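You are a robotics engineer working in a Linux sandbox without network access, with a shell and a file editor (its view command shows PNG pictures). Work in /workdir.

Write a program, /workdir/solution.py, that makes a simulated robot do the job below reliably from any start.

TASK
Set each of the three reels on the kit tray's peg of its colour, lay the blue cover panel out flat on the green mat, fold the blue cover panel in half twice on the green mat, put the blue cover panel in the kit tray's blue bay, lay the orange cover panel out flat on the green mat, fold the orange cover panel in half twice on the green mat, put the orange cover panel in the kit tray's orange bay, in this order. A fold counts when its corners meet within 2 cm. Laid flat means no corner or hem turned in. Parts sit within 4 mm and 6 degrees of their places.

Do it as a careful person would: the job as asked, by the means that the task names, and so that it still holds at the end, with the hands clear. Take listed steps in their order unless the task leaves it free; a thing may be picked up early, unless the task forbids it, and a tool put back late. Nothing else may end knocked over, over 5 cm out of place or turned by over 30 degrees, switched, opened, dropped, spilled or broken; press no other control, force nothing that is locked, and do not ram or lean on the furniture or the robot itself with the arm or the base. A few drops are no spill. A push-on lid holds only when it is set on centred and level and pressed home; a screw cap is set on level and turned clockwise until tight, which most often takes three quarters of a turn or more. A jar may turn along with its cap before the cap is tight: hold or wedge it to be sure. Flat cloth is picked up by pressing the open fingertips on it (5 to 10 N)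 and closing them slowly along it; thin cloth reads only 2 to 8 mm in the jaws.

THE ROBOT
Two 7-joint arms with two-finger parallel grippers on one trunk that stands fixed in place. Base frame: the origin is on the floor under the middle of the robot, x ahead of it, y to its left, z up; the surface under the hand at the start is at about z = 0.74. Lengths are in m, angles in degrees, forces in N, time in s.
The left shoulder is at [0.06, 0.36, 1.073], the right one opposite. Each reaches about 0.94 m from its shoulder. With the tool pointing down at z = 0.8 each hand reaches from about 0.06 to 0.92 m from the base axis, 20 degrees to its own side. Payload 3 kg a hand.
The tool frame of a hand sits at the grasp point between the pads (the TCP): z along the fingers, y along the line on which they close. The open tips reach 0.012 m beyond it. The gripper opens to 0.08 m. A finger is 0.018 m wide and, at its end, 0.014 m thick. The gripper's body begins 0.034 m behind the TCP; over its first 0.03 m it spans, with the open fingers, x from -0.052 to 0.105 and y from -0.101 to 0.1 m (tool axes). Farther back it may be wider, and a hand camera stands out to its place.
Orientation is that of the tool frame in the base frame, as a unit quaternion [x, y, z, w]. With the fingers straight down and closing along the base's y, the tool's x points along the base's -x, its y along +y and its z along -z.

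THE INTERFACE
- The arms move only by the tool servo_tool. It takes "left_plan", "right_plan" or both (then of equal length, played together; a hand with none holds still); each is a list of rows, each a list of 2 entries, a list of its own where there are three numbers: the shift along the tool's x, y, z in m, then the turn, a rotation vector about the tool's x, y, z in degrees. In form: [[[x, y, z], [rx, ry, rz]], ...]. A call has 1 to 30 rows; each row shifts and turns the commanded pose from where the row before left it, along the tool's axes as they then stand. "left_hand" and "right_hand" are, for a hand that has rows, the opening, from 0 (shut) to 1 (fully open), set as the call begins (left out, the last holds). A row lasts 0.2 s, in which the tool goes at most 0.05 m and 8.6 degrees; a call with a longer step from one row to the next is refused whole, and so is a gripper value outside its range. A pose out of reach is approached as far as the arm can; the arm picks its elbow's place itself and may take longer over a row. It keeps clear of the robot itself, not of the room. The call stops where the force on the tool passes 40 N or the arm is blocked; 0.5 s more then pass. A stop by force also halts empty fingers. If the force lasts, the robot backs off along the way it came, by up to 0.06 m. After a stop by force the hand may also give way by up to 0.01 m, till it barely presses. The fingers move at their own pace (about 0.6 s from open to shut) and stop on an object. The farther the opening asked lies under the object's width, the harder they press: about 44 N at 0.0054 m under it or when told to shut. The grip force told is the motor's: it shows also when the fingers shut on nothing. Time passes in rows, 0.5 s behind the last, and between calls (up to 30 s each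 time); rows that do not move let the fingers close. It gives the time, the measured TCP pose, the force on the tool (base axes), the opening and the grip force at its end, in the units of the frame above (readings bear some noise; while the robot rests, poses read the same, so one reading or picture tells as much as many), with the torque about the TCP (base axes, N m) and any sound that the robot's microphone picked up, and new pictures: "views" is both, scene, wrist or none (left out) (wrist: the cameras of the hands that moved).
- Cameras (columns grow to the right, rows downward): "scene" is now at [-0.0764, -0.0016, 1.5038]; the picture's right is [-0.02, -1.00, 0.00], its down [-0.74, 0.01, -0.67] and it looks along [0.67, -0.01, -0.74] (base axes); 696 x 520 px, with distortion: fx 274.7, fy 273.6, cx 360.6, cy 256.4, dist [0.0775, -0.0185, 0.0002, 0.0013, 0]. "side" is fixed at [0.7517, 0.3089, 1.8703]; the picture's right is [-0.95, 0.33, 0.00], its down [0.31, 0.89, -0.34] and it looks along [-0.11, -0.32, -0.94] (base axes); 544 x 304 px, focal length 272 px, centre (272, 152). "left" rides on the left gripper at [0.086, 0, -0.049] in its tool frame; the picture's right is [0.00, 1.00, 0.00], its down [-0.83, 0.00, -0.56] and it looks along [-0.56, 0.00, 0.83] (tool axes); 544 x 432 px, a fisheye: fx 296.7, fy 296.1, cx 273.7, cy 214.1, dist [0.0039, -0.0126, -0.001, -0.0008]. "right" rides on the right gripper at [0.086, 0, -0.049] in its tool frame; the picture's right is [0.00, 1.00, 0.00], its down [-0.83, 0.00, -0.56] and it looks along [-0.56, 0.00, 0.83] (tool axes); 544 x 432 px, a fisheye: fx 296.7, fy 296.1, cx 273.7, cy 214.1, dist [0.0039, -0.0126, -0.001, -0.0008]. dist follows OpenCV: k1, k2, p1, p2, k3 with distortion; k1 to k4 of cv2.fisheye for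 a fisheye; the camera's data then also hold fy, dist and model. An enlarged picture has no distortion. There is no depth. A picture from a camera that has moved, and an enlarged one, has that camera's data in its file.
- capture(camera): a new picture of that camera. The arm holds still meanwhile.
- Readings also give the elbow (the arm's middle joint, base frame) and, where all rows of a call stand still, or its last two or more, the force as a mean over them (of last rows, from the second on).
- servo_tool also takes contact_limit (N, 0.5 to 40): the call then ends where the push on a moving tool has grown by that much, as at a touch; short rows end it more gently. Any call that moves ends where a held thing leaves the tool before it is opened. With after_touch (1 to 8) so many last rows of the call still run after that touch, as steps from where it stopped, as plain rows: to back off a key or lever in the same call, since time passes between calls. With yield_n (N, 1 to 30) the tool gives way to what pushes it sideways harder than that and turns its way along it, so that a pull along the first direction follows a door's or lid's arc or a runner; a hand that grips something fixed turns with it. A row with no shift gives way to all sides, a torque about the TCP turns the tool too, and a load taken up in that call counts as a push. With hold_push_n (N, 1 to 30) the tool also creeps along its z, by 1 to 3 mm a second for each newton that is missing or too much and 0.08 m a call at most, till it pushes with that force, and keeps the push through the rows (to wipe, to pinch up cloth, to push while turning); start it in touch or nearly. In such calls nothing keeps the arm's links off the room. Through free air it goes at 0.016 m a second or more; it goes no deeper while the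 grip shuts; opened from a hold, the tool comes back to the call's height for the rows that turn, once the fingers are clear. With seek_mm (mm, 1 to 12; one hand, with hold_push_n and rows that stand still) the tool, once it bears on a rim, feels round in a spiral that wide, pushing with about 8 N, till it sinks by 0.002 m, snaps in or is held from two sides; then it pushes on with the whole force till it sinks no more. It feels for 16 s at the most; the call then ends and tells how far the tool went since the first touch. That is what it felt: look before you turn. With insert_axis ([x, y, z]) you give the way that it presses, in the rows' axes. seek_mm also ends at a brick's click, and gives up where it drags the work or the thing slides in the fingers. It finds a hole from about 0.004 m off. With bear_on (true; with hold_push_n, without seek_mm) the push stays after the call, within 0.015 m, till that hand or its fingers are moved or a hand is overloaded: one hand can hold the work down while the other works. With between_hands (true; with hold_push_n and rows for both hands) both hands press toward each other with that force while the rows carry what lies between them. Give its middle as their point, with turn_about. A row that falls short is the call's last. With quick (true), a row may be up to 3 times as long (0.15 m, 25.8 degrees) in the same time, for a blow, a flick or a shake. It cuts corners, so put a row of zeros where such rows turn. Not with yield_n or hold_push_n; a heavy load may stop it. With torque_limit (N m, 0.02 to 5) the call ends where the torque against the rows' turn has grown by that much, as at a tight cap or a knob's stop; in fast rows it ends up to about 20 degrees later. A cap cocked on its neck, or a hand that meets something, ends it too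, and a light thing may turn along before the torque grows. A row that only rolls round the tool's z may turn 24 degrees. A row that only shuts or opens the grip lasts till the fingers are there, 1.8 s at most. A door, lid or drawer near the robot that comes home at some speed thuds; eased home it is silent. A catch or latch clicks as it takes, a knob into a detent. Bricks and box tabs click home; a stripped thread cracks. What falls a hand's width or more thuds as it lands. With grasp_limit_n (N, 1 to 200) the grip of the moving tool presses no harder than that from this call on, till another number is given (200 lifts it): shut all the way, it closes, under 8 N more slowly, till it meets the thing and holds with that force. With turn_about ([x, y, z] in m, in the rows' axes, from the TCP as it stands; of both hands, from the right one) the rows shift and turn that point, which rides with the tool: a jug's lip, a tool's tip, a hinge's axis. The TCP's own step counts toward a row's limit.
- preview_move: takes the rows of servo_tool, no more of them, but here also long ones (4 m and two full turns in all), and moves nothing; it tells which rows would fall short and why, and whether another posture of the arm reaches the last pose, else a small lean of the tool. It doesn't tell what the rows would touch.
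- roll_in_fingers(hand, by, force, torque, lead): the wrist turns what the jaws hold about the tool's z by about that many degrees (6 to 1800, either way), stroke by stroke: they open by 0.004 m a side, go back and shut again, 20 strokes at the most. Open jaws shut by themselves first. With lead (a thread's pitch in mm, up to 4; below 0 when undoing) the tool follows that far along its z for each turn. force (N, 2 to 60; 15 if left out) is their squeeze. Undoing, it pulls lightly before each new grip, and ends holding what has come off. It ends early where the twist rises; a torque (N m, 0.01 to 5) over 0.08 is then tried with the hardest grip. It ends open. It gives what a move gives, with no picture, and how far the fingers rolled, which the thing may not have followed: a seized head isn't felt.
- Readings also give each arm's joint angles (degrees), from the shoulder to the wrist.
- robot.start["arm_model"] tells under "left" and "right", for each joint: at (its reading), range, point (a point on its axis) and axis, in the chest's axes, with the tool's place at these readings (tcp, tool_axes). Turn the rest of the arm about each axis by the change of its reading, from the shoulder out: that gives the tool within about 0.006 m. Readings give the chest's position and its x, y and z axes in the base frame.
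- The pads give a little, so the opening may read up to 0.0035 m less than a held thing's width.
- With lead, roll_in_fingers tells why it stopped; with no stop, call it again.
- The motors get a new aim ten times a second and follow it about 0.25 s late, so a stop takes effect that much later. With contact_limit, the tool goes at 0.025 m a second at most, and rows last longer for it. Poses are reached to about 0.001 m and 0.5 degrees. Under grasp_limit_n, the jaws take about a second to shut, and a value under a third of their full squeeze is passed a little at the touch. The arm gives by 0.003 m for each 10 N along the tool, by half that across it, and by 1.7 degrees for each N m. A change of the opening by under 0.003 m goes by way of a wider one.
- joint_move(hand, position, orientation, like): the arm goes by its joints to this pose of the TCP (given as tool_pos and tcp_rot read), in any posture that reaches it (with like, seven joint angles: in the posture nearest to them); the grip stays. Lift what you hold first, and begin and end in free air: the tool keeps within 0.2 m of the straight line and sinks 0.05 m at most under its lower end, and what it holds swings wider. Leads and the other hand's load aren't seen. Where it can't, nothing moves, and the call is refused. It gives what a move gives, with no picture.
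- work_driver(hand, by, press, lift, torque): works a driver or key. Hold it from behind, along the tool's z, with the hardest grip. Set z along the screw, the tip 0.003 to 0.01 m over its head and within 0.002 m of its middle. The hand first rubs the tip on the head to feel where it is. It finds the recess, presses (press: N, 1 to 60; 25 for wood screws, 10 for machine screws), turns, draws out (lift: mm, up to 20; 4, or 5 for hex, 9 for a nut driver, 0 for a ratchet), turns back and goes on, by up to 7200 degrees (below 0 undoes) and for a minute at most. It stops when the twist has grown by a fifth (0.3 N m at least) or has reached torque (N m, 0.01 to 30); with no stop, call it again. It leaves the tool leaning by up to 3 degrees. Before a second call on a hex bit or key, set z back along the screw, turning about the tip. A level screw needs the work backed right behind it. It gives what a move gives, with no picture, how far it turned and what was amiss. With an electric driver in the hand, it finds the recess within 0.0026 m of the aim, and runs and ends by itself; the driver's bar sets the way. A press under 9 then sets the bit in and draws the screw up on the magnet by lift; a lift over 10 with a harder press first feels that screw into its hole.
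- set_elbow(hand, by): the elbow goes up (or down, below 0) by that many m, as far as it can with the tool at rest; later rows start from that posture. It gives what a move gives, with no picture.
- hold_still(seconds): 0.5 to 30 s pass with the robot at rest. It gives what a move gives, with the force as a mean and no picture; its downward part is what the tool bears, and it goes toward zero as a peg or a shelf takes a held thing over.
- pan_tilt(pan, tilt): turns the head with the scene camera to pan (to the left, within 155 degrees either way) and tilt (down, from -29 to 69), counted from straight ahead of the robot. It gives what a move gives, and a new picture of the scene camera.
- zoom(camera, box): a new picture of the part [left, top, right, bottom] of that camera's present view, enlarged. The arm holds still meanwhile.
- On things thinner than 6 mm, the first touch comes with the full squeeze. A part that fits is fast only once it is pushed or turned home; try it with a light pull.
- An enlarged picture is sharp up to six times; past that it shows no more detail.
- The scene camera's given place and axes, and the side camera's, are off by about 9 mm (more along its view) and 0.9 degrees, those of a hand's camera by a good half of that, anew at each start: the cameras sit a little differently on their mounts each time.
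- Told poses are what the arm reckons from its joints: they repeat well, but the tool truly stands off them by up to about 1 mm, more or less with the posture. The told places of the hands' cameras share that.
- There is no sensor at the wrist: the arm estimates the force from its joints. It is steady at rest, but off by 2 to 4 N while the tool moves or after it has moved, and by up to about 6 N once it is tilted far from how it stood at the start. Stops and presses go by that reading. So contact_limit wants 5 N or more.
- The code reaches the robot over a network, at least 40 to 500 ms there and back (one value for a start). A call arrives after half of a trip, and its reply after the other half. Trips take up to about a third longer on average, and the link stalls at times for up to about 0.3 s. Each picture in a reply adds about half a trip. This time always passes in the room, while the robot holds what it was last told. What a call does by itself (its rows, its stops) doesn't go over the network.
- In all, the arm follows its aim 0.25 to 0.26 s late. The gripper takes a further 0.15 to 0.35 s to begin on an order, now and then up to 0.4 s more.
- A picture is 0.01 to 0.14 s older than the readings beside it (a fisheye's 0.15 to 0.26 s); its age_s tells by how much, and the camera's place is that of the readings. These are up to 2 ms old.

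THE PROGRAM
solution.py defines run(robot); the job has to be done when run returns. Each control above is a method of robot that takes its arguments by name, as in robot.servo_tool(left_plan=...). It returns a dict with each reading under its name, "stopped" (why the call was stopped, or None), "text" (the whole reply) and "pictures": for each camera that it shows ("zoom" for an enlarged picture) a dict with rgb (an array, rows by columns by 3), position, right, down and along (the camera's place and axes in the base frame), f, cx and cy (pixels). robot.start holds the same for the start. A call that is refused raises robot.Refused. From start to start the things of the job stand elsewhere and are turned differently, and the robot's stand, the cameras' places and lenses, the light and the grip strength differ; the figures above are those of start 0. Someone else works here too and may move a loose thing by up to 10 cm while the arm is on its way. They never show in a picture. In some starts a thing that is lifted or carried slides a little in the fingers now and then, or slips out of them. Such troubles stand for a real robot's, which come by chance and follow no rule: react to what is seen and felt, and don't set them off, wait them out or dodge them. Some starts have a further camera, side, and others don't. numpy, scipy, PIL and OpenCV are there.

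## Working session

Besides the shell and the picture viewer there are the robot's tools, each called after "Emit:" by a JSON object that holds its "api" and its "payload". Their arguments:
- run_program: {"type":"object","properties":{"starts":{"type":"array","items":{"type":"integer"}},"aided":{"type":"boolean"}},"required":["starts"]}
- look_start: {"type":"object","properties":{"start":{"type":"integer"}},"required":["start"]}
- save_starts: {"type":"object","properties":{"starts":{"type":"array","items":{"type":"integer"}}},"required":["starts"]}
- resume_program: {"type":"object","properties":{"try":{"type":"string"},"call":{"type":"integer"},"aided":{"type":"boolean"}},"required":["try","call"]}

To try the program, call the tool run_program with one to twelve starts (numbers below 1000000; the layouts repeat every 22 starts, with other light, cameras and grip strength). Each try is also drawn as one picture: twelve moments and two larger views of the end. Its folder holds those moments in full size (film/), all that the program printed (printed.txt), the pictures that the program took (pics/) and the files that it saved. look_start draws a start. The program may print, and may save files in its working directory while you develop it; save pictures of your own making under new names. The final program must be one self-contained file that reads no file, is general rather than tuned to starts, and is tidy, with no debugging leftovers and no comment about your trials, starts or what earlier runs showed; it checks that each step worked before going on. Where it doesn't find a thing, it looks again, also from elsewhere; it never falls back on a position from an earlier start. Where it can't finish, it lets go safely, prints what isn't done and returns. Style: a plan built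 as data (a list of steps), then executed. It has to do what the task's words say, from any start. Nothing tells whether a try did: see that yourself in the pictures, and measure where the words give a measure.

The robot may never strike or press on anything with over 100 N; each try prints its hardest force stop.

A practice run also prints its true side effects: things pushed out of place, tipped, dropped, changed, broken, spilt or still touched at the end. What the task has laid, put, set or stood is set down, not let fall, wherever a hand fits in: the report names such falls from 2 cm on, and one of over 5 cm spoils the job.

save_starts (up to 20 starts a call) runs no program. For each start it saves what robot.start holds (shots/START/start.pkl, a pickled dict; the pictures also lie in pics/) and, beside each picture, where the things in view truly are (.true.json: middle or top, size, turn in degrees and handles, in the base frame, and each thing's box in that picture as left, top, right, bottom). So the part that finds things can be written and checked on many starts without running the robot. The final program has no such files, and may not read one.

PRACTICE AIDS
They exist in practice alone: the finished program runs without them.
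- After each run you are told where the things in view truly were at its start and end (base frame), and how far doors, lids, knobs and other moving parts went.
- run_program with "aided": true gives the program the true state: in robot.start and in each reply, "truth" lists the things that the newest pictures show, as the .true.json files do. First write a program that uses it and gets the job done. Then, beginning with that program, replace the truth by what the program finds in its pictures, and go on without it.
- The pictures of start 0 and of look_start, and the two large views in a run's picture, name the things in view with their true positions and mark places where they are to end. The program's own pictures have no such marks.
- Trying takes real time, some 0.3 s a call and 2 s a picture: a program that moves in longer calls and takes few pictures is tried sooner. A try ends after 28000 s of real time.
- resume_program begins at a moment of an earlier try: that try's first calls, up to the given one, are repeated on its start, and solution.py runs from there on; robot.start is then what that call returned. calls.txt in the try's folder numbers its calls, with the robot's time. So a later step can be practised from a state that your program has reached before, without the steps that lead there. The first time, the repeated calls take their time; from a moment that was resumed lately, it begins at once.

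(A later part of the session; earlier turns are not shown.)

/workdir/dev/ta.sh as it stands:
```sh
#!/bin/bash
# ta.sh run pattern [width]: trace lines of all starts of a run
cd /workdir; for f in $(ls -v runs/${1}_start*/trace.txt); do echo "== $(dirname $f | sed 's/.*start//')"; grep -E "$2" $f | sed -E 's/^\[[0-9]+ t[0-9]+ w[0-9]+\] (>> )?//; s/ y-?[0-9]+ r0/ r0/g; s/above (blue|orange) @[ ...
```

Emit:
{"api": "run_program", "payload": {"starts": [0,1,2,3,4,6,9,11,15,16,18,19], "aided": true}}

```text
start 0: the program ran to its end; ended at 783 s after 390 calls; force stops 0; side effects: none; picture: runs/083_start0/film.png
truly, at the start (base frame, m): kit tray middle [0.657, -0.388, 0.775], turned 120.0 degrees; orange thread reel middle [0.601, -0.057, 0.767], turned 143.0 degrees; blue thread reel middle [0.888, -0.082, 0.765], turned -56.0 degrees; elastic reel middle [0.875, 0.017, 0.757], turned 139.0 degrees; blue cover panel middle [0.517, 0.331, 0.74], its own corners [[0.384, 0.517, 0.737], [0.377, 0.177, 0.711], [0.642, 0.15, 0.742], [0.664, 0.491, 0.741]], 100% lying open; green mat top [0.59, 0.015, 0.742], turned -90.0 degrees; kit tray's blue bay top [0.757, -0.331, 0.744], turned 120.0 degrees; orange cover panel middle [0.797, 0.333, 0.741], its own corners [[0.959, 0.171, 0.74], [0.925, 0.51, 0.74], [0.644, 0.49, 0.743], [0.678, 0.152, 0.742]], 100% lying open; kit tray's orange bay top [0.557, -0.446, 0.744], turned 120.0 degrees
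truly, at the end (base frame, m): kit tray middle [0.661, -0.366, 0.776], turned 124.0 degrees; orange thread reel middle [0.617, -0.302, 0.793], turned 148.0 degrees; blue thread reel middle [0.704, -0.431, 0.791], turned -49.0 degrees; elastic reel middle [0.661, -0.366, 0.784], turned 143.0 degrees; blue cover panel middle [0.757, -0.306, 0.75], its own corners [[0.777, -0.201, 0.746], [0.771, -0.207, 0.749], [0.77, -0.206, 0.747], [0.771, -0.211, 0.747]], 27% lying open; green mat top [0.59, 0.015, 0.742], turned -90.0 degrees; kit tray's blue bay top [0.757, -0.302, 0.745], turned 124.0 degrees; orange cover panel middle [0.544, -0.402, 0.749], its own corners [[0.535, -0.508, 0.746], [0.531, -0.502, 0.748], [0.511, -0.493, 0.745], [0.528, -0.496, 0.749]], 26% lying open; kit tray's orange bay top [0.564, -0.43, 0.745], turned 124.0 degrees
set reel 2 of 3 on its peg: the jaws missed the blue reel

start 1: the program ran to its end; ended at 572 s after 314 calls; force stops 0; side effects: none; picture: runs/083_start1/film.png
truly, at the start (base frame, m): kit tray middle [0.573, -0.367, 0.777], turned -100.0 degrees; orange thread reel middle [0.483, 0.008, 0.767], turned 112.0 degrees; blue thread reel middle [0.779, -0.116, 0.765], turned -84.0 degrees; elastic reel middle [0.687, -0.154, 0.757], turned 28.0 degrees; blue cover panel middle [0.36, 0.196, 0.739], its own corners [[0.226, 0.366, 0.705], [0.232, 0.026, 0.718], [0.503, 0.03, 0.742], [0.488, 0.371, 0.742]], 100% lying open; green mat top [0.44, -0.135, 0.742], turned -90.0 degrees; kit tray's blue bay top [0.459, -0.348, 0.746], turned -100.0 degrees; orange cover panel middle [0.593, 0.208, 0.741], its own corners [[0.777, 0.072, 0.74], [0.693, 0.402, 0.74], [0.418, 0.341, 0.743], [0.502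, 0.011, 0.742]], 100% lying open; kit tray's orange bay top [0.687, -0.386, 0.745], turned -100.0 degrees
truly, at the end (base frame, m): kit tray middle [0.576, -0.367, 0.777], turned -100.0 degrees; orange thread reel middle [0.563, -0.443, 0.792], turned 106.0 degrees; blue thread reel middle [0.588, -0.29, 0.793], turned -82.0 degrees; elastic reel middle [0.575, -0.367, 0.785], turned 61.0 degrees; blue cover panel middle [0.468, -0.336, 0.75], its own corners [[0.386, -0.404, 0.75], [0.398, -0.408, 0.752], [0.4, -0.406, 0.75], [0.397, -0.403, 0.75]], 27% lying open; green mat top [0.44, -0.135, 0.742], turned -90.0 degrees; kit tray's blue bay top [0.462, -0.347, 0.746], turned -100.0 degrees; orange cover panel middle [0.697, -0.387, 0.753], its own corners [[0.758, -0.342, 0.746], [0.774, -0.335, 0.772], [0.768, -0.331, 0.762], [0.754, -0.313, 0.777]], 26% lying open; kit tray's orange bay top [0.69, -0.386, 0.745], turned -100.0 degrees

start 2: the program ran to its end; ended at 504 s after 283 calls; force stops 2, the hardest at 40 N; side effects: none; picture: runs/083_start2/film.png
truly, at the start (base frame, m): kit tray middle [0.556, -0.322, 0.775], turned 68.0 degrees; orange thread reel middle [0.707, -0.012, 0.765], turned -157.0 degrees; blue thread reel middle [0.518, 0.053, 0.767], turned -137.0 degrees; elastic reel middle [0.524, -0.054, 0.759], turned 80.0 degrees; blue cover panel middle [0.36, 0.404, 0.739], its own corners [[0.219, 0.562, 0.695], [0.236, 0.224, 0.735], [0.516, 0.25, 0.744], [0.473, 0.589, 0.741]], 100% lying open; green mat top [0.44, 0.065, 0.742], turned -90.0 degrees; kit tray's blue bay top [0.663, -0.365, 0.744], turned 68.0 degrees; orange cover panel middle [0.611, 0.384, 0.741], its own corners [[0.788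, 0.239, 0.74], [0.721, 0.573, 0.74], [0.443, 0.525, 0.742], [0.511, 0.191, 0.742]], 100% lying open; kit tray's orange bay top [0.449, -0.279, 0.744], turned 68.0 degrees
truly, at the end (base frame, m): kit tray middle [0.593, -0.33, 0.775], turned -77.0 degrees; orange thread reel middle [0.611, -0.405, 0.791], turned 78.0 degrees; blue thread reel middle [0.575, -0.253, 0.791], turned 80.0 degrees; elastic reel middle [0.593, -0.329, 0.783], turned -60.0 degrees; blue cover panel middle [0.481, -0.359, 0.752], its own corners [[0.423, -0.448, 0.745], [0.433, -0.446, 0.752], [0.429, -0.437, 0.744], [0.428, -0.434, 0.745]], 26% lying open; green mat top [0.44, 0.065, 0.742], turned -90.0 degrees; kit tray's blue bay top [0.48, -0.356, 0.744], turned -77.0 degrees; orange cover panel middle [0.42, 0.035, 0.752], its own corners [[0.48, -0.069, 0.742], [0.471, -0.06, 0.743], [0.408, -0.028, 0.784], [0.435, -0.035, 0.791]], 27% lying open; kit tray's orange bay top [0.705, -0.303, 0.744], turned -77.0 degrees
set reel 2 of 3 on its peg: a move was stopped in row 8 (right hand): the held thing left the tool; the commanded pose is now the measured one
set reel 3 of 3 on its peg: the jaws missed the orange reel
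set reel 3 of 3 on its peg: a move was stopped in row 9 (right hand): the held thing left the tool; the commanded pose is now the measured one
fold the orange panel in half again: the left hand fell short of [  0.402   0.25    1.044 -90.    -13.     10.   ]
fold the orange panel in half again: the orange panel is not folded well

start 3: the program ran to its end; ended at 766 s after 381 calls; force stops 0; side effects: none; picture: runs/083_start3/film.png
truly, at the start (base frame, m): kit tray middle [0.55, -0.21, 0.777], turned -4.0 degrees; orange thread reel middle [0.819, -0.009, 0.765], turned -60.0 degrees; blue thread reel middle [0.723, 0.074, 0.765], turned 174.0 degrees; elastic reel middle [0.781, -0.124, 0.757], turned 43.0 degrees; blue cover panel middle [0.46, 0.274, 0.739], its own corners [[0.326, 0.45, 0.714], [0.33, 0.109, 0.714], [0.597, 0.103, 0.742], [0.594, 0.445, 0.742]], 100% lying open; green mat top [0.54, -0.035, 0.742], turned -90.0 degrees; kit tray's blue bay top [0.542, -0.325, 0.746], turned -4.0 degrees; orange cover panel middle [0.687, 0.26, 0.741], its own corners [[0.863, 0.114, 0.74], [0.798, 0.449, 0.74], [0.52, 0.402, 0.743], [0.585, 0.068, 0.742]], 100% lying open; kit tray's orange bay top [0.557, -0.094, 0.746], turned -4.0 degrees
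truly, at the end (base frame, m): kit tray middle [0.554, -0.208, 0.777], turned -5.0 degrees; orange thread reel middle [0.632, -0.214, 0.793], turned -57.0 degrees; blue thread reel middle [0.476, -0.202, 0.793], turned 176.0 degrees; elastic reel middle [0.554, -0.208, 0.785], turned 6.0 degrees; blue cover panel middle [0.541, -0.317, 0.751], its own corners [[0.607, -0.398, 0.748], [0.609, -0.385, 0.753], [0.609, -0.392, 0.749], [0.604, -0.394, 0.749]], 27% lying open; green mat top [0.54, -0.035, 0.742], turned -90.0 degrees; kit tray's blue bay top [0.544, -0.323, 0.746], turned -5.0 degrees; orange cover panel middle [0.566, -0.101, 0.753], its own corners [[0.505, -0.011, 0.753], [0.514, -0.019, 0.76], [0.527, -0.019, 0.756], [0.519, -0.026, 0.758]], 27% lying open; kit tray's orange bay top [0.563, -0.093, 0.746], turned -5.0 degrees
fold the orange panel in half: the fingers did not get hold of the cloth

start 4: the program ran to its end; ended at 597 s after 332 calls; force stops 0; side effects: none; picture: runs/083_start4/film.png
truly, at the start (base frame, m): kit tray middle [0.611, -0.382, 0.775], turned 113.0 degrees; orange thread reel middle [0.543, -0.133, 0.767], turned -99.0 degrees; blue thread reel middle [0.846, 0.064, 0.765], turned -121.0 degrees; elastic reel middle [0.831, -0.036, 0.757], turned 49.0 degrees; blue cover panel middle [0.405, 0.334, 0.739], its own corners [[0.269, 0.498, 0.696], [0.283, 0.159, 0.721], [0.555, 0.174, 0.742], [0.525, 0.514, 0.742]], 99% lying open; green mat top [0.49, 0.015, 0.742], turned -90.0 degrees; kit tray's blue bay top [0.717, -0.337, 0.744], turned 113.0 degrees; orange cover panel middle [0.693, 0.365, 0.741], its own corners [[0.784, 0.154, 0.74], [0.878, 0.482, 0.74], [0.609, 0.567,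 0.741], [0.516, 0.24, 0.741]], 100% lying open; kit tray's orange bay top [0.504, -0.427, 0.744], turned 113.0 degrees
truly, at the end (base frame, m): kit tray middle [0.609, -0.384, 0.775], turned 113.0 degrees; orange thread reel middle [0.58, -0.313, 0.791], turned -101.0 degrees; blue thread reel middle [0.641, -0.457, 0.791], turned -127.0 degrees; elastic reel middle [0.61, -0.385, 0.783], turned 44.0 degrees; blue cover panel middle [0.708, -0.342, 0.751], its own corners [[0.752, -0.245, 0.744], [0.741, -0.25, 0.747], [0.741, -0.252, 0.745], [0.745, -0.253, 0.745]], 27% lying open; green mat top [0.49, 0.015, 0.742], turned -90.0 degrees; kit tray's blue bay top [0.716, -0.339, 0.744], turned 113.0 degrees; orange cover panel middle [0.502, -0.42, 0.75], its own corners [[0.466, -0.531, 0.745], [0.452, -0.517, 0.753], [0.456, -0.493, 0.749], [0.463, -0.494, 0.749]], 28% lying open; kit tray's orange bay top [0.503, -0.43, 0.744], turned 113.0 degrees
set reel 2 of 3 on its peg: a move was stopped in row 7 (right hand): the held thing left the tool; the commanded pose is now the measured one

start 6: the program ran to its end; ended at 580 s after 376 calls; force stops 0; side effects: none; picture: runs/083_start6/film.png
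truly, at the start (base frame, m): kit tray middle [0.602, -0.413, 0.775], turned -95.0 degrees; orange thread reel middle [0.634, -0.15, 0.765], turned 151.0 degrees; blue thread reel middle [0.659, -0.08, 0.765], turned -173.0 degrees; elastic reel middle [0.727, 0.016, 0.757], turned 134.0 degrees; blue cover panel middle [0.361, 0.309, 0.739], its own corners [[0.219, 0.458, 0.688], [0.246, 0.123, 0.738], [0.524, 0.163, 0.74], [0.465, 0.499, 0.741]], 100% lying open; green mat top [0.44, -0.035, 0.742], turned -90.0 degrees; kit tray's blue bay top [0.487, -0.403, 0.744], turned -95.0 degrees; orange cover panel middle [0.625, 0.292, 0.741], its own corners [[0.743, 0.096, 0.74], [0.793, 0.433, 0.74], [0.515, 0.482, 0.741], [0.466, 0.145, 0.742]], 100% lying open; kit tray's orange bay top [0.717, -0.423, 0.744], turned -95.0 degrees
truly, at the end (base frame, m): kit tray middle [0.597, -0.416, 0.775], turned 109.0 degrees; orange thread reel middle [0.572, -0.341, 0.791], turned 0.0 degrees; blue thread reel middle [0.623, -0.489, 0.791], turned 32.0 degrees; elastic reel middle [0.598, -0.415, 0.783], turned -24.0 degrees; blue cover panel middle [0.413, -0.054, 0.743], its own corners [[0.255, 0.108, 0.74], [0.339, -0.165, 0.743], [0.56, -0.212, 0.742], [0.532, 0.123, 0.744]], 98% lying open; green mat top [0.44, -0.035, 0.742], turned -90.0 degrees; kit tray's blue bay top [0.707, -0.378, 0.744], turned 109.0 degrees; orange cover panel middle [0.739, 0.264, 0.74], its own corners [[0.858, 0.068, 0.74], [0.905, 0.406, 0.74], [0.627, 0.452, 0.741], [0.58, 0.115, 0.742]], 100% lying open; kit tray's orange bay top [0.488, -0.453, 0.744], turned 109.0 degrees
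truly, parts that move: top grey cabinet drawer slides from 0 (shut) to 315 (open) mm: 0 at the start, 0 to 0 on the way, 0 at the end
set reel 3 of 3 on its peg: the hand met something on its way to the black reel
set reel 3 of 3 on its peg: a move was stopped in row 11 (right hand): the held thing left the tool; the commanded pose is now the measured one
lay the blue panel out flat on the mat: the blue panel does not come onto the mat
lay the blue panel out flat on the mat: the blue panel does not come onto the mat
lay the blue panel out flat on the mat: the blue panel does not come onto the mat

start 9: the program ran to its end; ended at 776 s after 377 calls; force stops 1, the hardest at 40 N; side effects: none; picture: runs/083_start9/film.png
truly, at the start (base frame, m): kit tray middle [0.647, -0.317, 0.776], turned -132.0 degrees; orange thread reel middle [0.7, 0.163, 0.765], turned 152.0 degrees; blue thread reel middle [0.532, 0.018, 0.767], turned -61.0 degrees; elastic reel middle [0.765, 0.017, 0.757], turned 91.0 degrees; blue cover panel middle [0.421, 0.371, 0.74], its own corners [[0.292, 0.561, 0.74], [0.277, 0.222, 0.71], [0.54, 0.187, 0.744], [0.571, 0.527, 0.741]], 100% lying open; green mat top [0.49, 0.015, 0.742], turned -90.0 degrees; kit tray's blue bay top [0.561, -0.239, 0.746], turned -132.0 degrees; orange cover panel middle [0.69, 0.361, 0.741], its own corners [[0.771, 0.148, 0.74], [0.878, 0.472, 0.74], [0.612, 0.566, 0.741], [0.51, 0.24, 0.741]], 100% lying open; kit tray's orange bay top [0.732, -0.394, 0.745], turned -132.0 degrees
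truly, at the end (base frame, m): kit tray middle [0.597, -0.363, 0.775], turned -106.0 degrees; orange thread reel middle [0.575, -0.438, 0.791], turned -178.0 degrees; blue thread reel middle [0.618, -0.288, 0.791], turned -39.0 degrees; elastic reel middle [0.597, -0.363, 0.783], turned 122.0 degrees; blue cover panel middle [0.484, -0.333, 0.749], its own corners [[0.392, -0.39, 0.752], [0.402, -0.389, 0.76], [0.411, -0.389, 0.744], [0.41, -0.383, 0.744]], 27% lying open; green mat top [0.49, 0.015, 0.742], turned -90.0 degrees; kit tray's blue bay top [0.486, -0.331, 0.744], turned -106.0 degrees; orange cover panel middle [0.364, 0.093, 0.745], its own corners [[0.262, 0.06, 0.708], [0.293, 0.046, 0.739], [0.287, 0.135, 0.731], [0.28, 0.095, 0.737]], 30% lying open; kit tray's orange bay top [0.708, -0.395, 0.744], turned -106.0 degrees
put the orange panel in its bay: the fingers missed a layer
put the orange panel in its bay: the fingers missed a layer

start 11: the program ran to its end; ended at 539 s after 300 calls; force stops 0; side effects: none; picture: runs/083_start11/film.png
truly, at the start (base frame, m): kit tray middle [0.582, -0.393, 0.775], turned -100.0 degrees; orange thread reel middle [0.435, -0.108, 0.767], turned -1.0 degrees; blue thread reel middle [0.738, -0.027, 0.765], turned -67.0 degrees; elastic reel middle [0.585, -0.076, 0.759], turned -107.0 degrees; blue cover panel middle [0.424, 0.368, 0.74], its own corners [[0.282, 0.547, 0.737], [0.279, 0.206, 0.731], [0.558, 0.194, 0.743], [0.562, 0.535, 0.741]], 100% lying open; green mat top [0.49, 0.015, 0.742], turned -90.0 degrees; kit tray's blue bay top [0.468, -0.373, 0.744], turned -100.0 degrees; orange cover panel middle [0.666, 0.338, 0.741], its own corners [[0.862,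 0.22, 0.741], [0.748, 0.541, 0.74], [0.48, 0.454, 0.742], [0.595, 0.133, 0.742]], 100% lying open; kit tray's orange bay top [0.696, -0.413, 0.744], turned -100.0 degrees
truly, at the end (base frame, m): kit tray middle [0.578, -0.397, 0.775], turned -101.0 degrees; orange thread reel middle [0.563, -0.473, 0.791], turned 1.0 degrees; blue thread reel middle [0.593, -0.32, 0.791], turned -74.0 degrees; elastic reel middle [0.579, -0.397, 0.783], turned -101.0 degrees; blue cover panel middle [0.474, -0.379, 0.752], its own corners [[0.389, -0.438, 0.745], [0.398, -0.44, 0.747], [0.392, -0.433, 0.746], [0.388, -0.426, 0.749]], 26% lying open; green mat top [0.49, 0.015, 0.742], turned -90.0 degrees; kit tray's blue bay top [0.465, -0.376, 0.744], turned -101.0 degrees; orange cover panel middle [0.668, -0.419, 0.768], its own corners [[0.644, -0.352, 0.744], [0.762, -0.366, 0.758], [0.75, -0.351, 0.752], [0.744, -0.342, 0.75]], 22% lying open; kit tray's orange bay top [0.692, -0.419, 0.744], turned -101.0 degrees

start 15: the program ran to its end; ended at 843 s after 393 calls; force stops 0; side effects: none; picture: runs/083_start15/film.png
truly, at the start (base frame, m): kit tray middle [0.496, -0.183, 0.777], turned -173.0 degrees; orange thread reel middle [0.796, 0.03, 0.765], turned -173.0 degrees; blue thread reel middle [0.691, -0.184, 0.765], turned 1.0 degrees; elastic reel middle [0.761, -0.151, 0.757], turned 135.0 degrees; blue cover panel middle [0.415, 0.367, 0.739], its own corners [[0.269, 0.511, 0.688], [0.305, 0.177, 0.74], [0.583, 0.226, 0.74], [0.514, 0.56, 0.741]], 100% lying open; green mat top [0.49, 0.015, 0.742], turned -90.0 degrees; kit tray's blue bay top [0.481, -0.069, 0.747], turned -173.0 degrees; orange cover panel middle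 [0.656, 0.342, 0.741], its own corners [[0.824, 0.187, 0.74], [0.777, 0.524, 0.74], [0.497, 0.493, 0.742], [0.544, 0.156, 0.742]], 100% lying open; kit tray's orange bay top [0.511, -0.298, 0.745], turned -173.0 degrees
truly, at the end (base frame, m): kit tray middle [0.496, -0.181, 0.777], turned -172.0 degrees; orange thread reel middle [0.419, -0.191, 0.793], turned -180.0 degrees; blue thread reel middle [0.573, -0.171, 0.793], turned -157.0 degrees; elastic reel middle [0.496, -0.181, 0.785], turned 141.0 degrees; blue cover panel middle [0.489, -0.071, 0.751], its own corners [[0.399, -0.009, 0.748], [0.401, -0.022, 0.751], [0.406, -0.018, 0.748], [0.409, -0.012, 0.748]], 27% lying open; green mat top [0.49, 0.015, 0.742], turned -90.0 degrees; kit tray's blue bay top [0.481, -0.066, 0.747], turned -172.0 degrees; orange cover panel middle [0.507, -0.289, 0.753], its own corners [[0.588, -0.356, 0.756], [0.574, -0.369, 0.765], [0.55, -0.362, 0.754], [0.556, -0.359, 0.761]], 28% lying open; kit tray's orange bay top [0.512, -0.295, 0.745], turned -172.0 degrees
truly, parts that move: top grey cabinet drawer slides from 0 (shut) to 315 (open) mm: 0 at the start, 0 to 0 on the way, 0 at the end
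make room for the orange panel: the hand met something at the tray's wall
make room for the orange panel: the hand met something at the tray's wall

start 16: the program ran to its end; ended at 825 s after 406 calls; force stops 0; side effects: none; picture: runs/083_start16/film.png
truly, at the start (base frame, m): kit tray middle [0.586, -0.357, 0.775], turned -98.0 degrees; orange thread reel middle [0.76, -0.068, 0.765], turned 114.0 degrees; blue thread reel middle [0.618, -0.146, 0.767], turned -35.0 degrees; elastic reel middle [0.561, 0.019, 0.759], turned -138.0 degrees; blue cover panel middle [0.42, 0.382, 0.74], its own corners [[0.272, 0.552, 0.722], [0.284, 0.211, 0.736], [0.565, 0.217, 0.74], [0.548, 0.558, 0.741]], 100% lying open; green mat top [0.49, 0.015, 0.742], turned -90.0 degrees; kit tray's blue bay top [0.472, -0.34, 0.744], turned -98.0 degrees; orange cover panel middle [0.637, 0.272, 0.741], its own corners [[0.771, 0.086, 0.74], [0.792, 0.427, 0.74], [0.511, 0.452, 0.742], [0.491, 0.112, 0.742]], 100% lying open; kit tray's orange bay top [0.7, -0.374, 0.744], turned -98.0 degrees
truly, at the end (base frame, m): kit tray middle [0.58, -0.353, 0.775], turned -101.0 degrees; orange thread reel middle [0.565, -0.429, 0.791], turned 35.0 degrees; blue thread reel middle [0.596, -0.277, 0.791], turned -35.0 degrees; elastic reel middle [0.58, -0.353, 0.783], turned -143.0 degrees; blue cover panel middle [0.475, -0.326, 0.75], its own corners [[0.384, -0.377, 0.747], [0.392, -0.378, 0.75], [0.394, -0.388, 0.752], [0.389, -0.373, 0.747]], 28% lying open; green mat top [0.49, 0.015, 0.742], turned -90.0 degrees; kit tray's blue bay top [0.467, -0.331, 0.744], turned -101.0 degrees; orange cover panel middle [0.688, -0.376, 0.75], its own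 corners [[0.78, -0.317, 0.748], [0.777, -0.325, 0.755], [0.766, -0.331, 0.753], [0.762, -0.326, 0.752]], 27% lying open; kit tray's orange bay top [0.694, -0.375, 0.744], turned -101.0 degrees
truly, parts that move: top grey cabinet drawer slides from 0 (shut) to 315 (open) mm: 0 at the start, 0 to 0 on the way, 0 at the end
set reel 2 of 3 on its peg: a move was stopped in row 11 (right hand): the held thing left the tool; the commanded pose is now the measured one
set reel 3 of 3 on its peg: a move was stopped in row 10 (right hand): the held thing left the tool; the commanded pose is now the measured one
set reel 3 of 3 on its peg: no reel stands on the table

start 18: the program ran to its end; ended at 703 s after 413 calls; force stops 0; side effects: none; picture: runs/083_start18/film.png
truly, at the start (base frame, m): kit tray middle [0.573, -0.461, 0.775], turned 93.0 degrees; orange thread reel middle [0.721, -0.237, 0.765], turned -95.0 degrees; blue thread reel middle [0.789, -0.08, 0.765], turned 156.0 degrees; elastic reel middle [0.707, -0.064, 0.757], turned -94.0 degrees; blue cover panel middle [0.401, 0.231, 0.738], its own corners [[0.272, 0.398, 0.693], [0.281, 0.058, 0.713], [0.547, 0.068, 0.742], [0.524, 0.409, 0.741]], 98% lying open; green mat top [0.49, -0.085, 0.742], turned -90.0 degrees; kit tray's blue bay top [0.688, -0.454, 0.744], turned 93.0 degrees; orange cover panel middle [0.664, 0.266, 0.741], its own corners [[0.789, 0.074, 0.74], [0.827, 0.413, 0.74], [0.548, 0.452, 0.741], [0.51, 0.113, 0.743]], 100% lying open; kit tray's orange bay top [0.458, -0.467, 0.744], turned 93.0 degrees
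truly, at the end (base frame, m): kit tray middle [0.57, -0.466, 0.775], turned -106.0 degrees; orange thread reel middle [0.548, -0.541, 0.791], turned 59.0 degrees; blue thread reel middle [0.592, -0.391, 0.791], turned -46.0 degrees; elastic reel middle [0.57, -0.466, 0.783], turned 165.0 degrees; blue cover panel middle [0.464, -0.431, 0.751], its own corners [[0.372, -0.488, 0.744], [0.384, -0.495, 0.747], [0.383, -0.484, 0.744], [0.385, -0.479, 0.747]], 26% lying open; green mat top [0.49, -0.085, 0.742], turned -90.0 degrees; kit tray's blue bay top [0.459, -0.434, 0.744], turned -106.0 degrees; orange cover panel middle [0.465, 0.02, 0.744], its own corners [[0.576, -0.165, 0.742], [0.614, 0.172, 0.74], [0.333, 0.19, 0.741], [0.349, -0.146, 0.742]], 94% lying open; kit tray's orange bay top [0.681, -0.499, 0.744], turned -106.0 degrees
lay the orange panel out flat on the mat: the fingers did not get hold of the cloth
lay the orange panel out flat on the mat: the orange panel does not come onto the mat
lay the orange panel out flat on the mat: the orange panel does not come onto the mat

start 19: the program ran to its end; ended at 652 s after 373 calls; force stops 0; side effects: none; picture: runs/083_start19/film.png
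truly, at the start (base frame, m): kit tray middle [0.617, -0.355, 0.776], turned 16.0 degrees; orange thread reel middle [0.778, -0.089, 0.765], turned 7.0 degrees; blue thread reel middle [0.846, -0.058, 0.765], turned 23.0 degrees; elastic reel middle [0.588, -0.005, 0.759], turned 12.0 degrees; blue cover panel middle [0.473, 0.31, 0.74], its own corners [[0.321, 0.467, 0.709], [0.349, 0.13, 0.738], [0.629, 0.156, 0.743], [0.587, 0.495, 0.74]], 100% lying open; green mat top [0.54, -0.035, 0.742], turned -90.0 degrees; kit tray's blue bay top [0.648, -0.466, 0.745], turned 16.0 degrees; orange cover panel middle [0.703, 0.349, 0.741], its own corners [[0.872, 0.194, 0.74], [0.823, 0.532, 0.74], [0.543, 0.499, 0.742], [0.592, 0.162, 0.743]], 100% lying open; kit tray's orange bay top [0.586, -0.244, 0.746], turned 16.0 degrees
truly, at the end (base frame, m): kit tray middle [0.619, -0.356, 0.776], turned 15.0 degrees; orange thread reel middle [0.694, -0.336, 0.792], turned 1.0 degrees; blue thread reel middle [0.544, -0.377, 0.792], turned 17.0 degrees; elastic reel middle [0.619, -0.356, 0.784], turned 8.0 degrees; blue cover panel middle [0.655, -0.463, 0.751], its own corners [[0.741, -0.521, 0.745], [0.741, -0.505, 0.747], [0.74, -0.516, 0.745], [0.741, -0.517, 0.745]], 27% lying open; green mat top [0.54, -0.035, 0.742], turned -90.0 degrees; kit tray's blue bay top [0.649, -0.467, 0.745], turned 15.0 degrees; orange cover panel middle [0.586, -0.249, 0.75], its own corners [[0.501, -0.194, 0.747], [0.518, -0.186, 0.751], [0.5, -0.196, 0.748], [0.497, -0.203, 0.754]], 27% lying open; kit tray's orange bay top [0.588, -0.245, 0.746], turned 15.0 degrees
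truly, parts that move: top grey cabinet drawer slides from 0 (shut) to 315 (open) mm: 0 at the start, 0 to 0 on the way, 0 at the end
lay the orange panel out flat on the mat: the fingers did not get hold of the cloth
```

```bash
cd /workdir && dev/ta.sh 083 '>> (VAR|fold1|open|flat|fold2|stowed|left|untuck)|TROUBLE|STOP' 150 | grep -v '^mount_reel TR'
```

```text
== 0
VARIANT {'stack': 0.012}
take_reel TROUBLE the jaws missed the blue reel r:296,-97,37 r0.87 F-1 w0.0
fold1 H near -6,-2 far -6,3 ang -1.0 top15
flat 215,5,113 217,7,109 -11,-8,-4 -8,-3,-2 top113 o0.44 seen -12,-9
fold2 M12 -15,-4,-5 -12,-1,4 -11,-8,-5 -10,-5,-3 top41 o0.27 seen -12,-5 -46 155,183
open M28 4,79,29 15,72,54 9,71,32 16,75,35 top54 o0.26
left behind 0.00
stowed M11 -72,-77,2 -65,-75,5 -63,-75,3 -62,-72,3 top43 o0.27 seen 0,1 -3 152,184 0.26
fold1 H near -6,2 far -9,5 ang -7.2 top13
flat 215,8,108 215,5,105 -15,-22,-7 -12,-8,-2 top108 o0.44 seen 0,0
fold2 M34 -10,10,-1 -6,4,3 -12,-24,-6 -10,-11,-3 top30 o0.28 seen -9,-20 -44 142,191
open M24 -2,79,32 6,76,44 15,62,32 7,70,38 top44 o0.26
left behind 0.00
stowed M20 -62,-50,6 -52,-57,11 -56,-69,8 -59,-63,8 top21 o0.28 seen 6,17 -6 159,186 0.27
== 1
VARIANT {'stack': 0.006}
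fold1 H near -7,-1 far -8,3 ang -0.8 top15
flat 201,8,108 216,4,112 -2,-8,-3 -2,2,0 top112 o0.43 seen -3,-6
fold2 M23 -13,6,13 -6,3,15 -2,-8,-3 -3,-1,0 top26 o0.27 seen -15,0 -46 149,185
open M20 3,131,34 5,120,37 8,114,24 8,121,27 top37 o0.27
left behind 0.00
stowed M16 -60,-74,14 -48,-77,16 -44,-75,13 -49,-73,14 top24 o0.27 seen 5,7 3 156,190 0.27
fold1 H near -9,4 far -9,5 ang -6.7 top11
flat 213,4,107 214,-1,104 -2,-22,-20 -12,-16,-3 top107 o0.43 seen -8,-24
fold2 M26 -11,-19,-12 -6,-26,-1 4,-20,-22 -20,-13,-16 top27 o0.27 seen -9,-24 -42 149,181
open M61 7,116,23 6,98,59 12,118,2 -1,126,22 top59 o0.24
left behind 0.00
stowed M44 -66,-71,18 -49,-86,34 -57,-57,2 -73,-68,27 top34 o0.26 seen -2,-5 2 159,190 0.28
== 2
VARIANT {'stack': 0.012}
STOP mount_reel row 8 (right hand): the held thing left the tool; the commanded pose  r:82,-138,152 r0.54 F0 w0.0
take_reel TROUBLE the jaws missed the orange reel r:266,-77,40 r0.73 F-1 w0.0
STOP mount_reel row 9 (right hand): the held thing left the tool; the commanded pose  r:209,-112,154 r0.67 F1 w0.0
STOP pinch row 2 (left hand): the force on the tool passed its limit at 40 N (th l:-124,5,16 r0.39 F-0 w2.0 r:128,-3,15 r0.66 F3 w2.0
fold1 H near -7,-2 far -8,3 ang -0.8 top15
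flat 212,2,103 212,4,101 -20,-2,-8 -18,5,-3 top103 o0.45 seen -23,-4
fold2 M11 -24,2,-6 -18,2,0 -22,-3,-8 -22,4,-6 top29 o0.27 seen -21,0 -43 145,185
open M35 5,62,25 6,61,57 6,58,22 5,63,24 top57 o0.25
left behind 0.00
stowed M16 -74,-80,4 -64,-80,10 -64,-71,2 -66,-67,2 top31 o0.26 seen 2,-3 -5 153,189 0.27
STOP pinch row 1 (left hand): the force on the tool passed its limit at 40 N (th l:-152,-11,15 r0.38 F2 w2.0 r:100,-1,15 r0.64 F1 w2.0
fold1 H near -8,4 far -9,5 ang -6.3 top15
fold1 H near -26,-11 far -13,2 ang -37.1 top49
== 3
VARIANT {'stack': 0.006}
fold1 H near -8,-2 far -8,2 ang -0.2 top15
flat 212,4,107 212,5,103 -17,-1,-8 -13,3,-1 top107 o0.45 seen -20,-5
fold2 M9 -22,2,-5 -15,4,1 -18,-2,-5 -16,2,-3 top28 o0.27 seen -19,1 -45 145,185
open M11 -0,85,38 5,80,37 4,81,29 3,82,33 top38 o0.26
left behind 0.00
stowed M13 -68,-71,14 -55,-72,14 -60,-71,13 -63,-67,13 top32 o0.27 seen 12,3 -5 156,187 0.27
pinch TROUBLE the fingers did not get hold of the cloth l:-150,-9,15 r0.52 F9 w1.8 r:102,-3,14 r0.66 F5 w0.0
fold1 H near -6,1 far -9,5 ang -6.1 top12
flat 214,9,110 214,5,106 -14,-23,-7 -11,-9,-2 top110 o0.44 seen 0,0
fold2 M35 -12,10,-1 -8,7,2 -12,-24,-8 -9,-10,-2 top27 o0.28 seen -10,-22 -44 143,193
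open M26 6,83,36 8,77,38 7,61,23 9,71,45 top45 o0.26
left behind 0.00
stowed M23 -69,-45,12 -64,-52,14 -76,-67,10 -69,-58,16 top22 o0.27 seen 11,8 -12 156,194 0.26
== 4
VARIANT {'stack': 0.012}
STOP mount_reel row 7 (right hand): the held thing left the tool; the commanded pose  r:224,-172,137 r0.68 F2 w0.0
fold1 H near -7,-2 far -7,4 ang -0.4 top15
flat 213,-1,104 214,1,101 -21,4,-7 -17,10,-3 top104 o0.45 seen -23,2
fold2 M10 -25,9,-5 -18,10,2 -18,2,-5 -19,9,-3 top28 o0.28 seen -22,7 -40 146,187
open M28 5,94,27 13,81,50 12,83,30 15,90,32 top50 o0.26
left behind 0.00
stowed M13 -71,-75,2 -59,-75,5 -58,-74,3 -61,-70,3 top31 o0.27 seen 5,-6 -2 156,188 0.27
fold1 H near -9,-0 far -9,6 ang -7.4 top12
flat 211,4,103 211,2,101 -16,-33,-17 -20,-13,-6 top103 o0.43 seen 0,0
fold2 M47 -7,9,-2 -4,6,-2 -9,-36,-18 -12,-20,-11 top28 o0.29 seen -7,-30 -41 144,199
open M43 7,82,36 7,78,38 15,51,19 1,64,58 top58 o0.26
left behind 0.00
stowed M41 -67,-39,7 -61,-43,7 -71,-80,3 -79,-63,11 top30 o0.28 seen 15,5 -7 156,203 0.28
== 6
VARIANT {'stack': 0.006}
take_reel TROUBLE the hand met something on its way to the black reel r:288,51,44 r0.77 F1 w80.0
STOP mount_reel row 11 (right hand): the held thing left the tool; the commanded pose r:220,-204,145 r0.61 F0 w0.0
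untuck
== 9
VARIANT {'stack': 0.012}
fold1 H near -7,-2 far -6,3 ang -0.8 top15
flat 215,4,112 215,5,109 -11,-8,-6 -7,-2,-2 top112 o0.45 seen -12,-8
fold2 M10 -22,-2,-8 -18,0,0 -14,-6,-7 -14,-2,-4 top30 o0.27 seen -19,1 -42 153,185
open M35 6,83,24 10,84,59 7,72,26 6,77,26 top59 o0.25
left behind 0.00
stowed M21 -70,-85,9 -62,-82,18 -52,-78,2 -54,-72,3 top25 o0.27 seen 1,-3 -2 151,185 0.27
STOP lift row 1 (left hand): the force on the tool passed its limit at 40 N (th l:-145,395,12 r0.29 F1 w80.0
untuck
fold1 H near -25,26 far -25,4 ang -4.4 top15
flat 210,27,86 203,3,99 -9,-43,-18 12,-36,-8 top104 o0.44 seen 0,0
fold2 M88 -30,35,-6 -12,8,-6 -3,-46,-12 20,-38,-6 top25 o0.31 seen -1,-39 -44 148,221
open M93 -10,113,-5 -16,83,23 -13,35,9 4,28,29 top40 o0.28
left behind 1.00
fold2 M88 -35,34,-7 -10,3,-6 0,-39,-25 17,-35,-18 top21 o0.3 seen 1,-27 -52 159,208
open M89 -14,116,-1 -14,79,26 -33,42,-34 8,31,13 top35 o0.29
left behind 0.99
== 11
VARIANT {'stack': 0.006}
fold1 H near -9,1 far -8,3 ang -1.0 top15
flat 214,4,112 214,3,107 -6,-8,-4 -11,5,-1 top112 o0.44 seen -9,-10
fold2 M15 -10,-5,-4 -3,-6,6 -9,-9,-4 -13,1,-2 top41 o0.28 seen -10,-8 -43 152,182
open M24 5,74,28 13,61,43 8,70,29 8,82,33 top43 o0.27
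left behind 0.00
stowed M18 -62,-77,15 -54,-77,16 -60,-70,15 -66,-64,17 top44 o0.26 seen 9,-3 -5 159,190 0.28
fold1 H near -9,5 far -9,4 ang -6.5 top16
flat 213,4,102 213,-1,99 21,-19,-2 -21,23,-4 top102 o0.41 seen -6,5
fold2 M50 -1,11,-1 4,4,0 20,-19,-2 -20,11,-4 top29 o0.28 seen -21,11 -42 151,198
open M59 5,76,18 3,68,16 -5,43,-2 9,92,28 top29 o0.27
left behind 0.39
stowed M120 -43,-81,11 -35,-89,8 61,-59,2 -58,-68,16 top94 o0.22 seen 18,11 9 180,183 0.25
== 15
VARIANT {'stack': 0.012}
STOP mount_reel row 3 (right hand): it sank and bears again, or is held from two side r:-70,-207,67 r0.40 F-0 w35.4
fold1 H near -7,-0 far -7,3 ang -0.4 top16
flat 215,5,112 216,5,107 -7,-2,-4 -7,7,0 top112 o0.44 seen -9,-4
fold2 M9 -14,-0,-3 -7,-0,3 -8,-3,-4 -9,3,-1 top28 o0.28 seen -13,0 -45 157,184
open M15 -1,80,41 4,74,40 5,73,29 3,78,34 top41 o0.27
left behind 0.00
stowed M14 -65,-79,7 -53,-79,10 -56,-73,7 -62,-70,6 top26 o0.27 seen 4,0 -1 153,188 0.27
shift_tray TROUBLE the hand met something at the tray's wall r:214,-446,35 r0.65 F-1 w20.2
shift_tray TROUBLE the hand met something at the tray's wall r:214,-447,36 r0.65 F-2 w20.2
fold1 H near -6,2 far -8,5 ang -6.7 top12
flat 212,11,103 213,7,102 -12,-24,-16 -17,-5,-8 top103 o0.44 seen 0,0
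fold2 M44 -10,14,-1 -9,12,7 -9,-26,-14 -16,-10,-8 top26 o0.29 seen -7,-20 -42 145,199
open M45 7,90,37 7,87,40 16,57,20 -0,78,56 top56 o0.27
left behind 0.00
stowed M38 -70,-35,13 -67,-41,20 -68,-73,14 -80,-58,22 top25 o0.27 seen 10,8 -16 167,204 0.28
== 16
VARIANT {'stack': 0.006}
STOP mount_reel row 11 (right hand): the held thing left the tool; the commanded pose r:85,-199,145 r0.54 F0 w0.0
STOP mount_reel row 10 (right hand): the held thing left the tool; the commanded pose r:211,-202,153 r0.66 F0 w0.0
untuck
fold1 H near -8,-3 far -5,3 ang -1.2 top16
flat 213,1,111 214,3,106 -9,-2,3 -13,12,0 top111 o0.43 seen -8,-1
fold2 M17 -18,3,-3 -15,6,1 -6,-9,1 -13,5,-2 top39 o0.28 seen -10,-6 -44 151,187
open M20 2,86,39 3,83,37 7,68,33 5,85,31 top39 o0.26
left behind 0.00
stowed M16 -75,-64,6 -66,-64,9 -62,-72,11 -69,-60,5 top44 o0.27 seen 2,-2 -5 157,191 0.28
fold1 H near -7,2 far -8,5 ang -6.7 top13
flat 213,9,104 213,5,103 -19,-17,-10 -20,-2,-5 top104 o0.44 seen 0,0
fold2 M28 -10,9,-1 -10,7,6 -19,-16,-8 -21,-4,-4 top23 o0.28 seen -17,-12 -47 143,188
open M28 13,83,40 12,80,42 7,74,24 8,80,51 top51 o0.26
left behind 0.00
stowed M20 -60,-57,11 -56,-62,11 -72,-73,6 -70,-66,13 top25 o0.28 seen 10,3 -7 157,193 0.27
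== 18
VARIANT {'stack': 0.012}
fold1 H near -7,-0 far -8,3 ang -0.4 top15
flat 213,-0,106 213,1,103 -18,3,-5 -15,9,-1 top106 o0.45 seen -20,1
fold2 M9 -21,3,-5 -14,3,1 -16,-0,-4 -14,6,-2 top34 o0.27 seen -19,2 -44 143,186
open M28 4,88,27 11,75,51 14,81,31 15,83,33 top51 o0.26
left behind 0.00
stowed M17 -68,-80,2 -55,-83,6 -59,-72,2 -58,-67,5 top42 o0.25 seen 3,1 -0 148,185 0.27
peel TROUBLE the fingers did not get hold of the cloth r:-17,259,15 r0.67 F1 w0.0
draw_onto_mat TROUBLE the fingers did not get hold of the cloth r:-17,259,15 r0.67 F1 w0.0
untuck
untuck
untuck
untuck
untuck
untuck
untuck
untuck
untuck
untuck
== 19
VARIANT {'stack': 0.006}
fold1 H near -7,-3 far 2,1 ang -1.5 top15
flat 213,1,110 213,3,106 -3,-4,-5 -7,-1,0 top110 o0.43 seen -5,-6
fold2 M11 -10,-2,-2 -0,-4,2 -5,-7,-4 -7,-5,-2 top28 o0.27 seen -7,-5 -41 150,184
open M10 1,74,36 3,65,31 3,69,29 2,72,33 top36 o0.26
left behind 0.00
stowed M15 -73,-76,4 -58,-79,6 -68,-76,3 -70,-76,4 top27 o0.27 seen 5,-10 -4 155,191 0.28
peel TROUBLE the fingers did not get hold of the cloth r:-14,255,16 r0.74 F-1 w0.0
draw_onto_mat TROUBLE the fingers did not get hold of the cloth r:-14,255,16 r0.74 F-1 w0.0
fold1 H near -6,2 far -8,5 ang -6.3 top13
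flat 212,8,103 212,5,103 -9,-24,-5 -12,-3,-3 top103 o0.43 seen -9,-25
fold2 M25 -18,-14,-8 -14,-17,-6 -18,-20,-10 -23,3,-4 top23 o0.28 seen -15,-17 -43 155,183
open M38 4,72,26 6,67,59 6,70,21 -1,87,40 top59 o0.26
left behind 0.00
stowed M26 -69,-78,3 -64,-82,10 -70,-77,2 -74,-58,7 top28 o0.27 seen 5,-9 -7 160,187 0.27
```

```bash
cd /workdir && f(){ grep -E '\] (see|slide|lifted|peel|>> untuck|STOP|SHORT)|TROUBLE' runs/083_start$1/trace.txt | sed -E 's/ t[0-9]+ w[0-9]+//; s/ size [0-9,]+//; s/ diag [0-9,]+//; s/F open//' | cut -c1-175; }; echo == 6; f 6 | grep -v 'see orange' | sed -n '1,16p'; echo == 18; f 18 | sed -n '/see orange/,$p' | grep -v 'see blue' | sed -n '5,20p'; echo == 9; f 9 | grep -v 'see blue' | tail -22; echo == 19; f 19 | grep -v 'see blue' | tail -12;  echo == 16; f 16 | grep -v 'see orange' | sed -n '5,16p'; grep -h overhangs runs/083_start*/trace.txt | grep , | awk '{printf "%s ",$NF}'
```

```text
== 6
[48] take_reel TROUBLE the hand met something on its way to the black reel r:288,51,44 y90 r0.77 F1 w80.0
[48] mount_reel TROUBLE the hand met something on its way to the black reel r:288,51,44 y90 r0.77 F1 w80.0
[67] STOP mount_reel row 11 (right hand): the held thing left the tool; the commanded pose r:220,-204,145 y86 r0.61 F0 w0.0
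[67] mount_reel TROUBLE a move was stopped in row 11 (right hand): the held thing left the tool; the commanded pose is now the measured one r:220,-204,145 y86 r0.61 F0 w0.0
[107] slide True to 302,298 0
[109] see blue @-86,348 yaw 8.8 area 0.960 |  1.0 -219,493,-54 -193,158,-4 85,198,-2 26,534,-1 top2
[116] slide True to -14,405 -9
[117] see blue @-14,404 yaw -0.8 area 0.971 |  1.0 -155,574,-2 -151,234,-2 131,230,-2 127,570,0 top0
[133] peel r:-14,247,15 y-1 r0.68 F-1 w1.7 | 338,147,-2 -4,131,-2 -2,-141,-2 338,-135,0
[139] lifted
[140] see blue @-14,38 yaw -16.3 area 0.928 |  0.96 -167,159,0 -60,-68,0 132,-172,0 112,167,2 top15
[141] see blue @-17,16 yaw -7.3 area 0.924 |  0.96 -167,159,0 -60,-68,0 132,-172,0 112,167,2 top15
[149] slide True to -17,126 0
[149] >> untuck
[150] see blue @5,90 yaw 3.2 area 0.965 |  0.99 -170,247,-2 -79,-64,3 139,-72,0 111,265,0 top16
[157] slide True to -12,-6 -3
== 18
[86] see orange @238,368 yaw -8.8 area 0.994 |  1.0 356,175,-2 400,514,-2 121,558,-1 78,220,-2 top0
[93] slide True to 301,377 0
[101] slide True to -20,315 -3
[109] slide True to -12,-6 0
[199] see orange @275,373 yaw -9.1 area 0.991 |  1.0 392,181,-2 437,519,-2 158,563,-1 115,225,-2 top0
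[206] SHORT lift as far as the arm can: row 2 (row 2: joint 4 at its end (1 is at the shoulder); short by 0.019 m and 0.0 degrees) right_tool_pos: [0.5301, -0.4056, 1.1699] ri
[207] slide True to -14,405 9
[208] see orange @-16,407 yaw 0.6 area 0.996 |  1.0 134,236,-2 120,577,-2 -162,574,-1 -149,233,-2 top0
[223] peel TROUBLE the fingers did not get hold of the cloth r:-17,259,15 y1 r0.67 F1 w0.0
[223] draw_onto_mat TROUBLE the fingers did not get hold of the cloth r:-17,259,15 y1 r0.67 F1 w0.0
[227] see orange @-16,408 yaw 0.6 area 0.992 |  1.0 132,236,-2 120,577,-2 -162,574,-1 -148,234,-2 top2
[243] peel r:-15,262,16 y0 r0.68 F1 w1.6 | -10,-139,-2 332,-139,-2 332,143,-1 -3,126,21
[249] lifted
[250] see orange @-13,-7 yaw 20.6 area 0.927 |  0.93 51,-42,0 112,168,0 -170,157,1 -137,-182,0 top27
[251] see orange @-19,13 yaw 11.3 area 0.927 |  0.93 51,-42,0 112,168,0 -170,157,1 -137,-182,0 top27
[258] slide True to -19,123 0
== 9
[100] see orange @204,345 yaw -19.6 area 0.986 |  1.0 280,133,-2 387,457,-2 121,551,-1 19,225,-1 top3
[107] slide True to 307,368 8
[108] see orange @306,367 yaw -12.6 area 0.989 |  1.0 407,167,-2 475,502,-2 199,563,-1 136,228,-2 top2
[116] slide True to -20,315 5
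[125] slide True to -12,-6 2
[237] see orange @306,367 yaw -12.6 area 0.990 |  1.0 407,167,-2 475,502,-2 199,563,-1 136,228,-2 top2
[244] STOP lift row 1 (left hand): the force on the tool passed its limit at 40 N (th l:-145,395,12 y0 r0.29 F1 w80.0
[245] SHORT lift as far as the arm can: row 2 (row 2: joint 4 at its end (1 is at the shoulder); short by 0.022 m and 0.0 degrees) right_tool_pos: [0.5299, -0.3047, 1.17] righ
[246] slide True to -14,405 13
[247] see orange @-15,404 yaw -0.4 area 0.987 |  1.0 128,230,-2 122,571,-2 -160,574,-1 -152,232,-2 top2
[263] peel r:-15,257,16 y-0 r0.76 F0 w1.8 | -14,-139,-2 328,-133,-2 327,149,-1 -14,131,-2
[269] lifted
[270] see orange @-16,-9 yaw 7.4 area 0.953 |  0.97 109,-105,1 116,156,0 -164,151,1 -134,-171,0 top20
[271] see orange @-13,-2 yaw 4.4 area 0.953 |  0.97 109,-105,1 116,156,0 -164,151,1 -134,-171,0 top20
[279] slide True to -13,108 0
[279] >> untuck
[280] see orange @-13,93 yaw 1.5 area 0.987 |  1.0 131,-75,0 118,264,-2 -163,259,-1 -143,-80,0 top7
[287] slide True to -12,-6 -1
[288] see orange @-13,3 yaw -2.1 area 0.993 |  1.0 127,-175,0 123,166,0 -159,167,1 -137,-158,0 top7
[289] see orange @-14,0 yaw -1.4 area 0.994 |  1.0 127,-175,0 123,166,0 -159,167,1 -137,-158,0 top7
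[290] see orange @-14,0 yaw -1.4 area 0.994 |  1.0 127,-175,0 123,166,0 -159,167,1 -137,-158,0 top7
[356] see orange @-110,85 yaw 42.5 area 0.293 | Q MAX 88 -16,-26,-25 -1,-35,-18 11,51,-7 7,11,-6 top21
== 19
[122] slide True to -12,-6 -6
[223] see orange @282,385 yaw -4.5 area 0.991 |  1.0 416,203,-2 430,544,-2 149,563,-1 134,224,-2 top0
[231] slide True to -14,405 5
[232] see orange @-14,403 yaw 0.2 area 0.995 |  1.0 132,231,-2 123,573,-2 -159,573,-1 -150,232,-2 top0
[247] peel TROUBLE the fingers did not get hold of the cloth r:-14,255,16 y0 r0.74 F-1 w0.0
[247] draw_onto_mat TROUBLE the fingers did not get hold of the cloth r:-14,255,16 y0 r0.74 F-1 w0.0
[251] see orange @-14,403 yaw 0.0 area 0.992 |  1.0 132,231,-2 123,573,-2 -159,573,-1 -149,232,-2 top2
[267] peel r:-14,257,15 y0 r0.75 F-2 w1.6 | -8,-142,-1 334,-137,-2 334,145,-1 -6,130,6
[273] lifted
[274] see orange @-15,-4 yaw 3.3 area 0.994 |  1.0 137,-166,0 110,175,0 -171,159,1 -141,-181,0 top12
[275] see orange @-16,-5 yaw 3.3 area 0.997 |  1.0 137,-166,0 110,175,0 -171,159,1 -141,-181,0 top12
[276] see orange @-16,-5 yaw 3.3 area 0.997 |  1.0 137,-166,0 110,175,0 -171,159,1 -141,-181,0 top12
== 16
[137] slide True to 292,309 -1
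[139] see blue @-77,371 yaw 1.8 area 0.956 |  1.0 -218,537,-20 -206,196,-6 75,202,-2 58,543,-1 top1
[146] slide True to -14,405 -2
[147] see blue @-13,405 yaw -0.6 area 0.996 |  1.0 -155,576,-2 -150,234,-2 132,230,-2 126,572,-1 top0
[163] peel r:-12,248,15 y-0 r0.75 F-0 w1.9 | 338,147,-2 -4,131,-2 -5,-139,-2 337,-135,-1
[169] lifted
[170] see blue @-16,-6 yaw 12.8 area 0.957 |  0.97 -165,161,0 -146,-180,0 89,-86,6 114,166,2 top23
[171] see blue @-15,8 yaw 7.1 area 0.954 |  0.97 -165,161,0 -146,-180,0 89,-86,6 114,166,2 top23
[180] slide True to -15,118 0
[180] >> untuck
[181] see blue @-17,98 yaw 1.9 area 0.987 |  1.0 -167,263,-2 -145,-75,0 132,-67,0 113,272,-1 top7
[188] slide True to -12,-6 -2
11,21 12,19 12,19 9,17 13,22 13,20 12,20 12,18 10,19 11,18 14,21 11,21 12,18 10,19 12,19 11,20 12,18 11,20 10,18 10,20 9,19 
```

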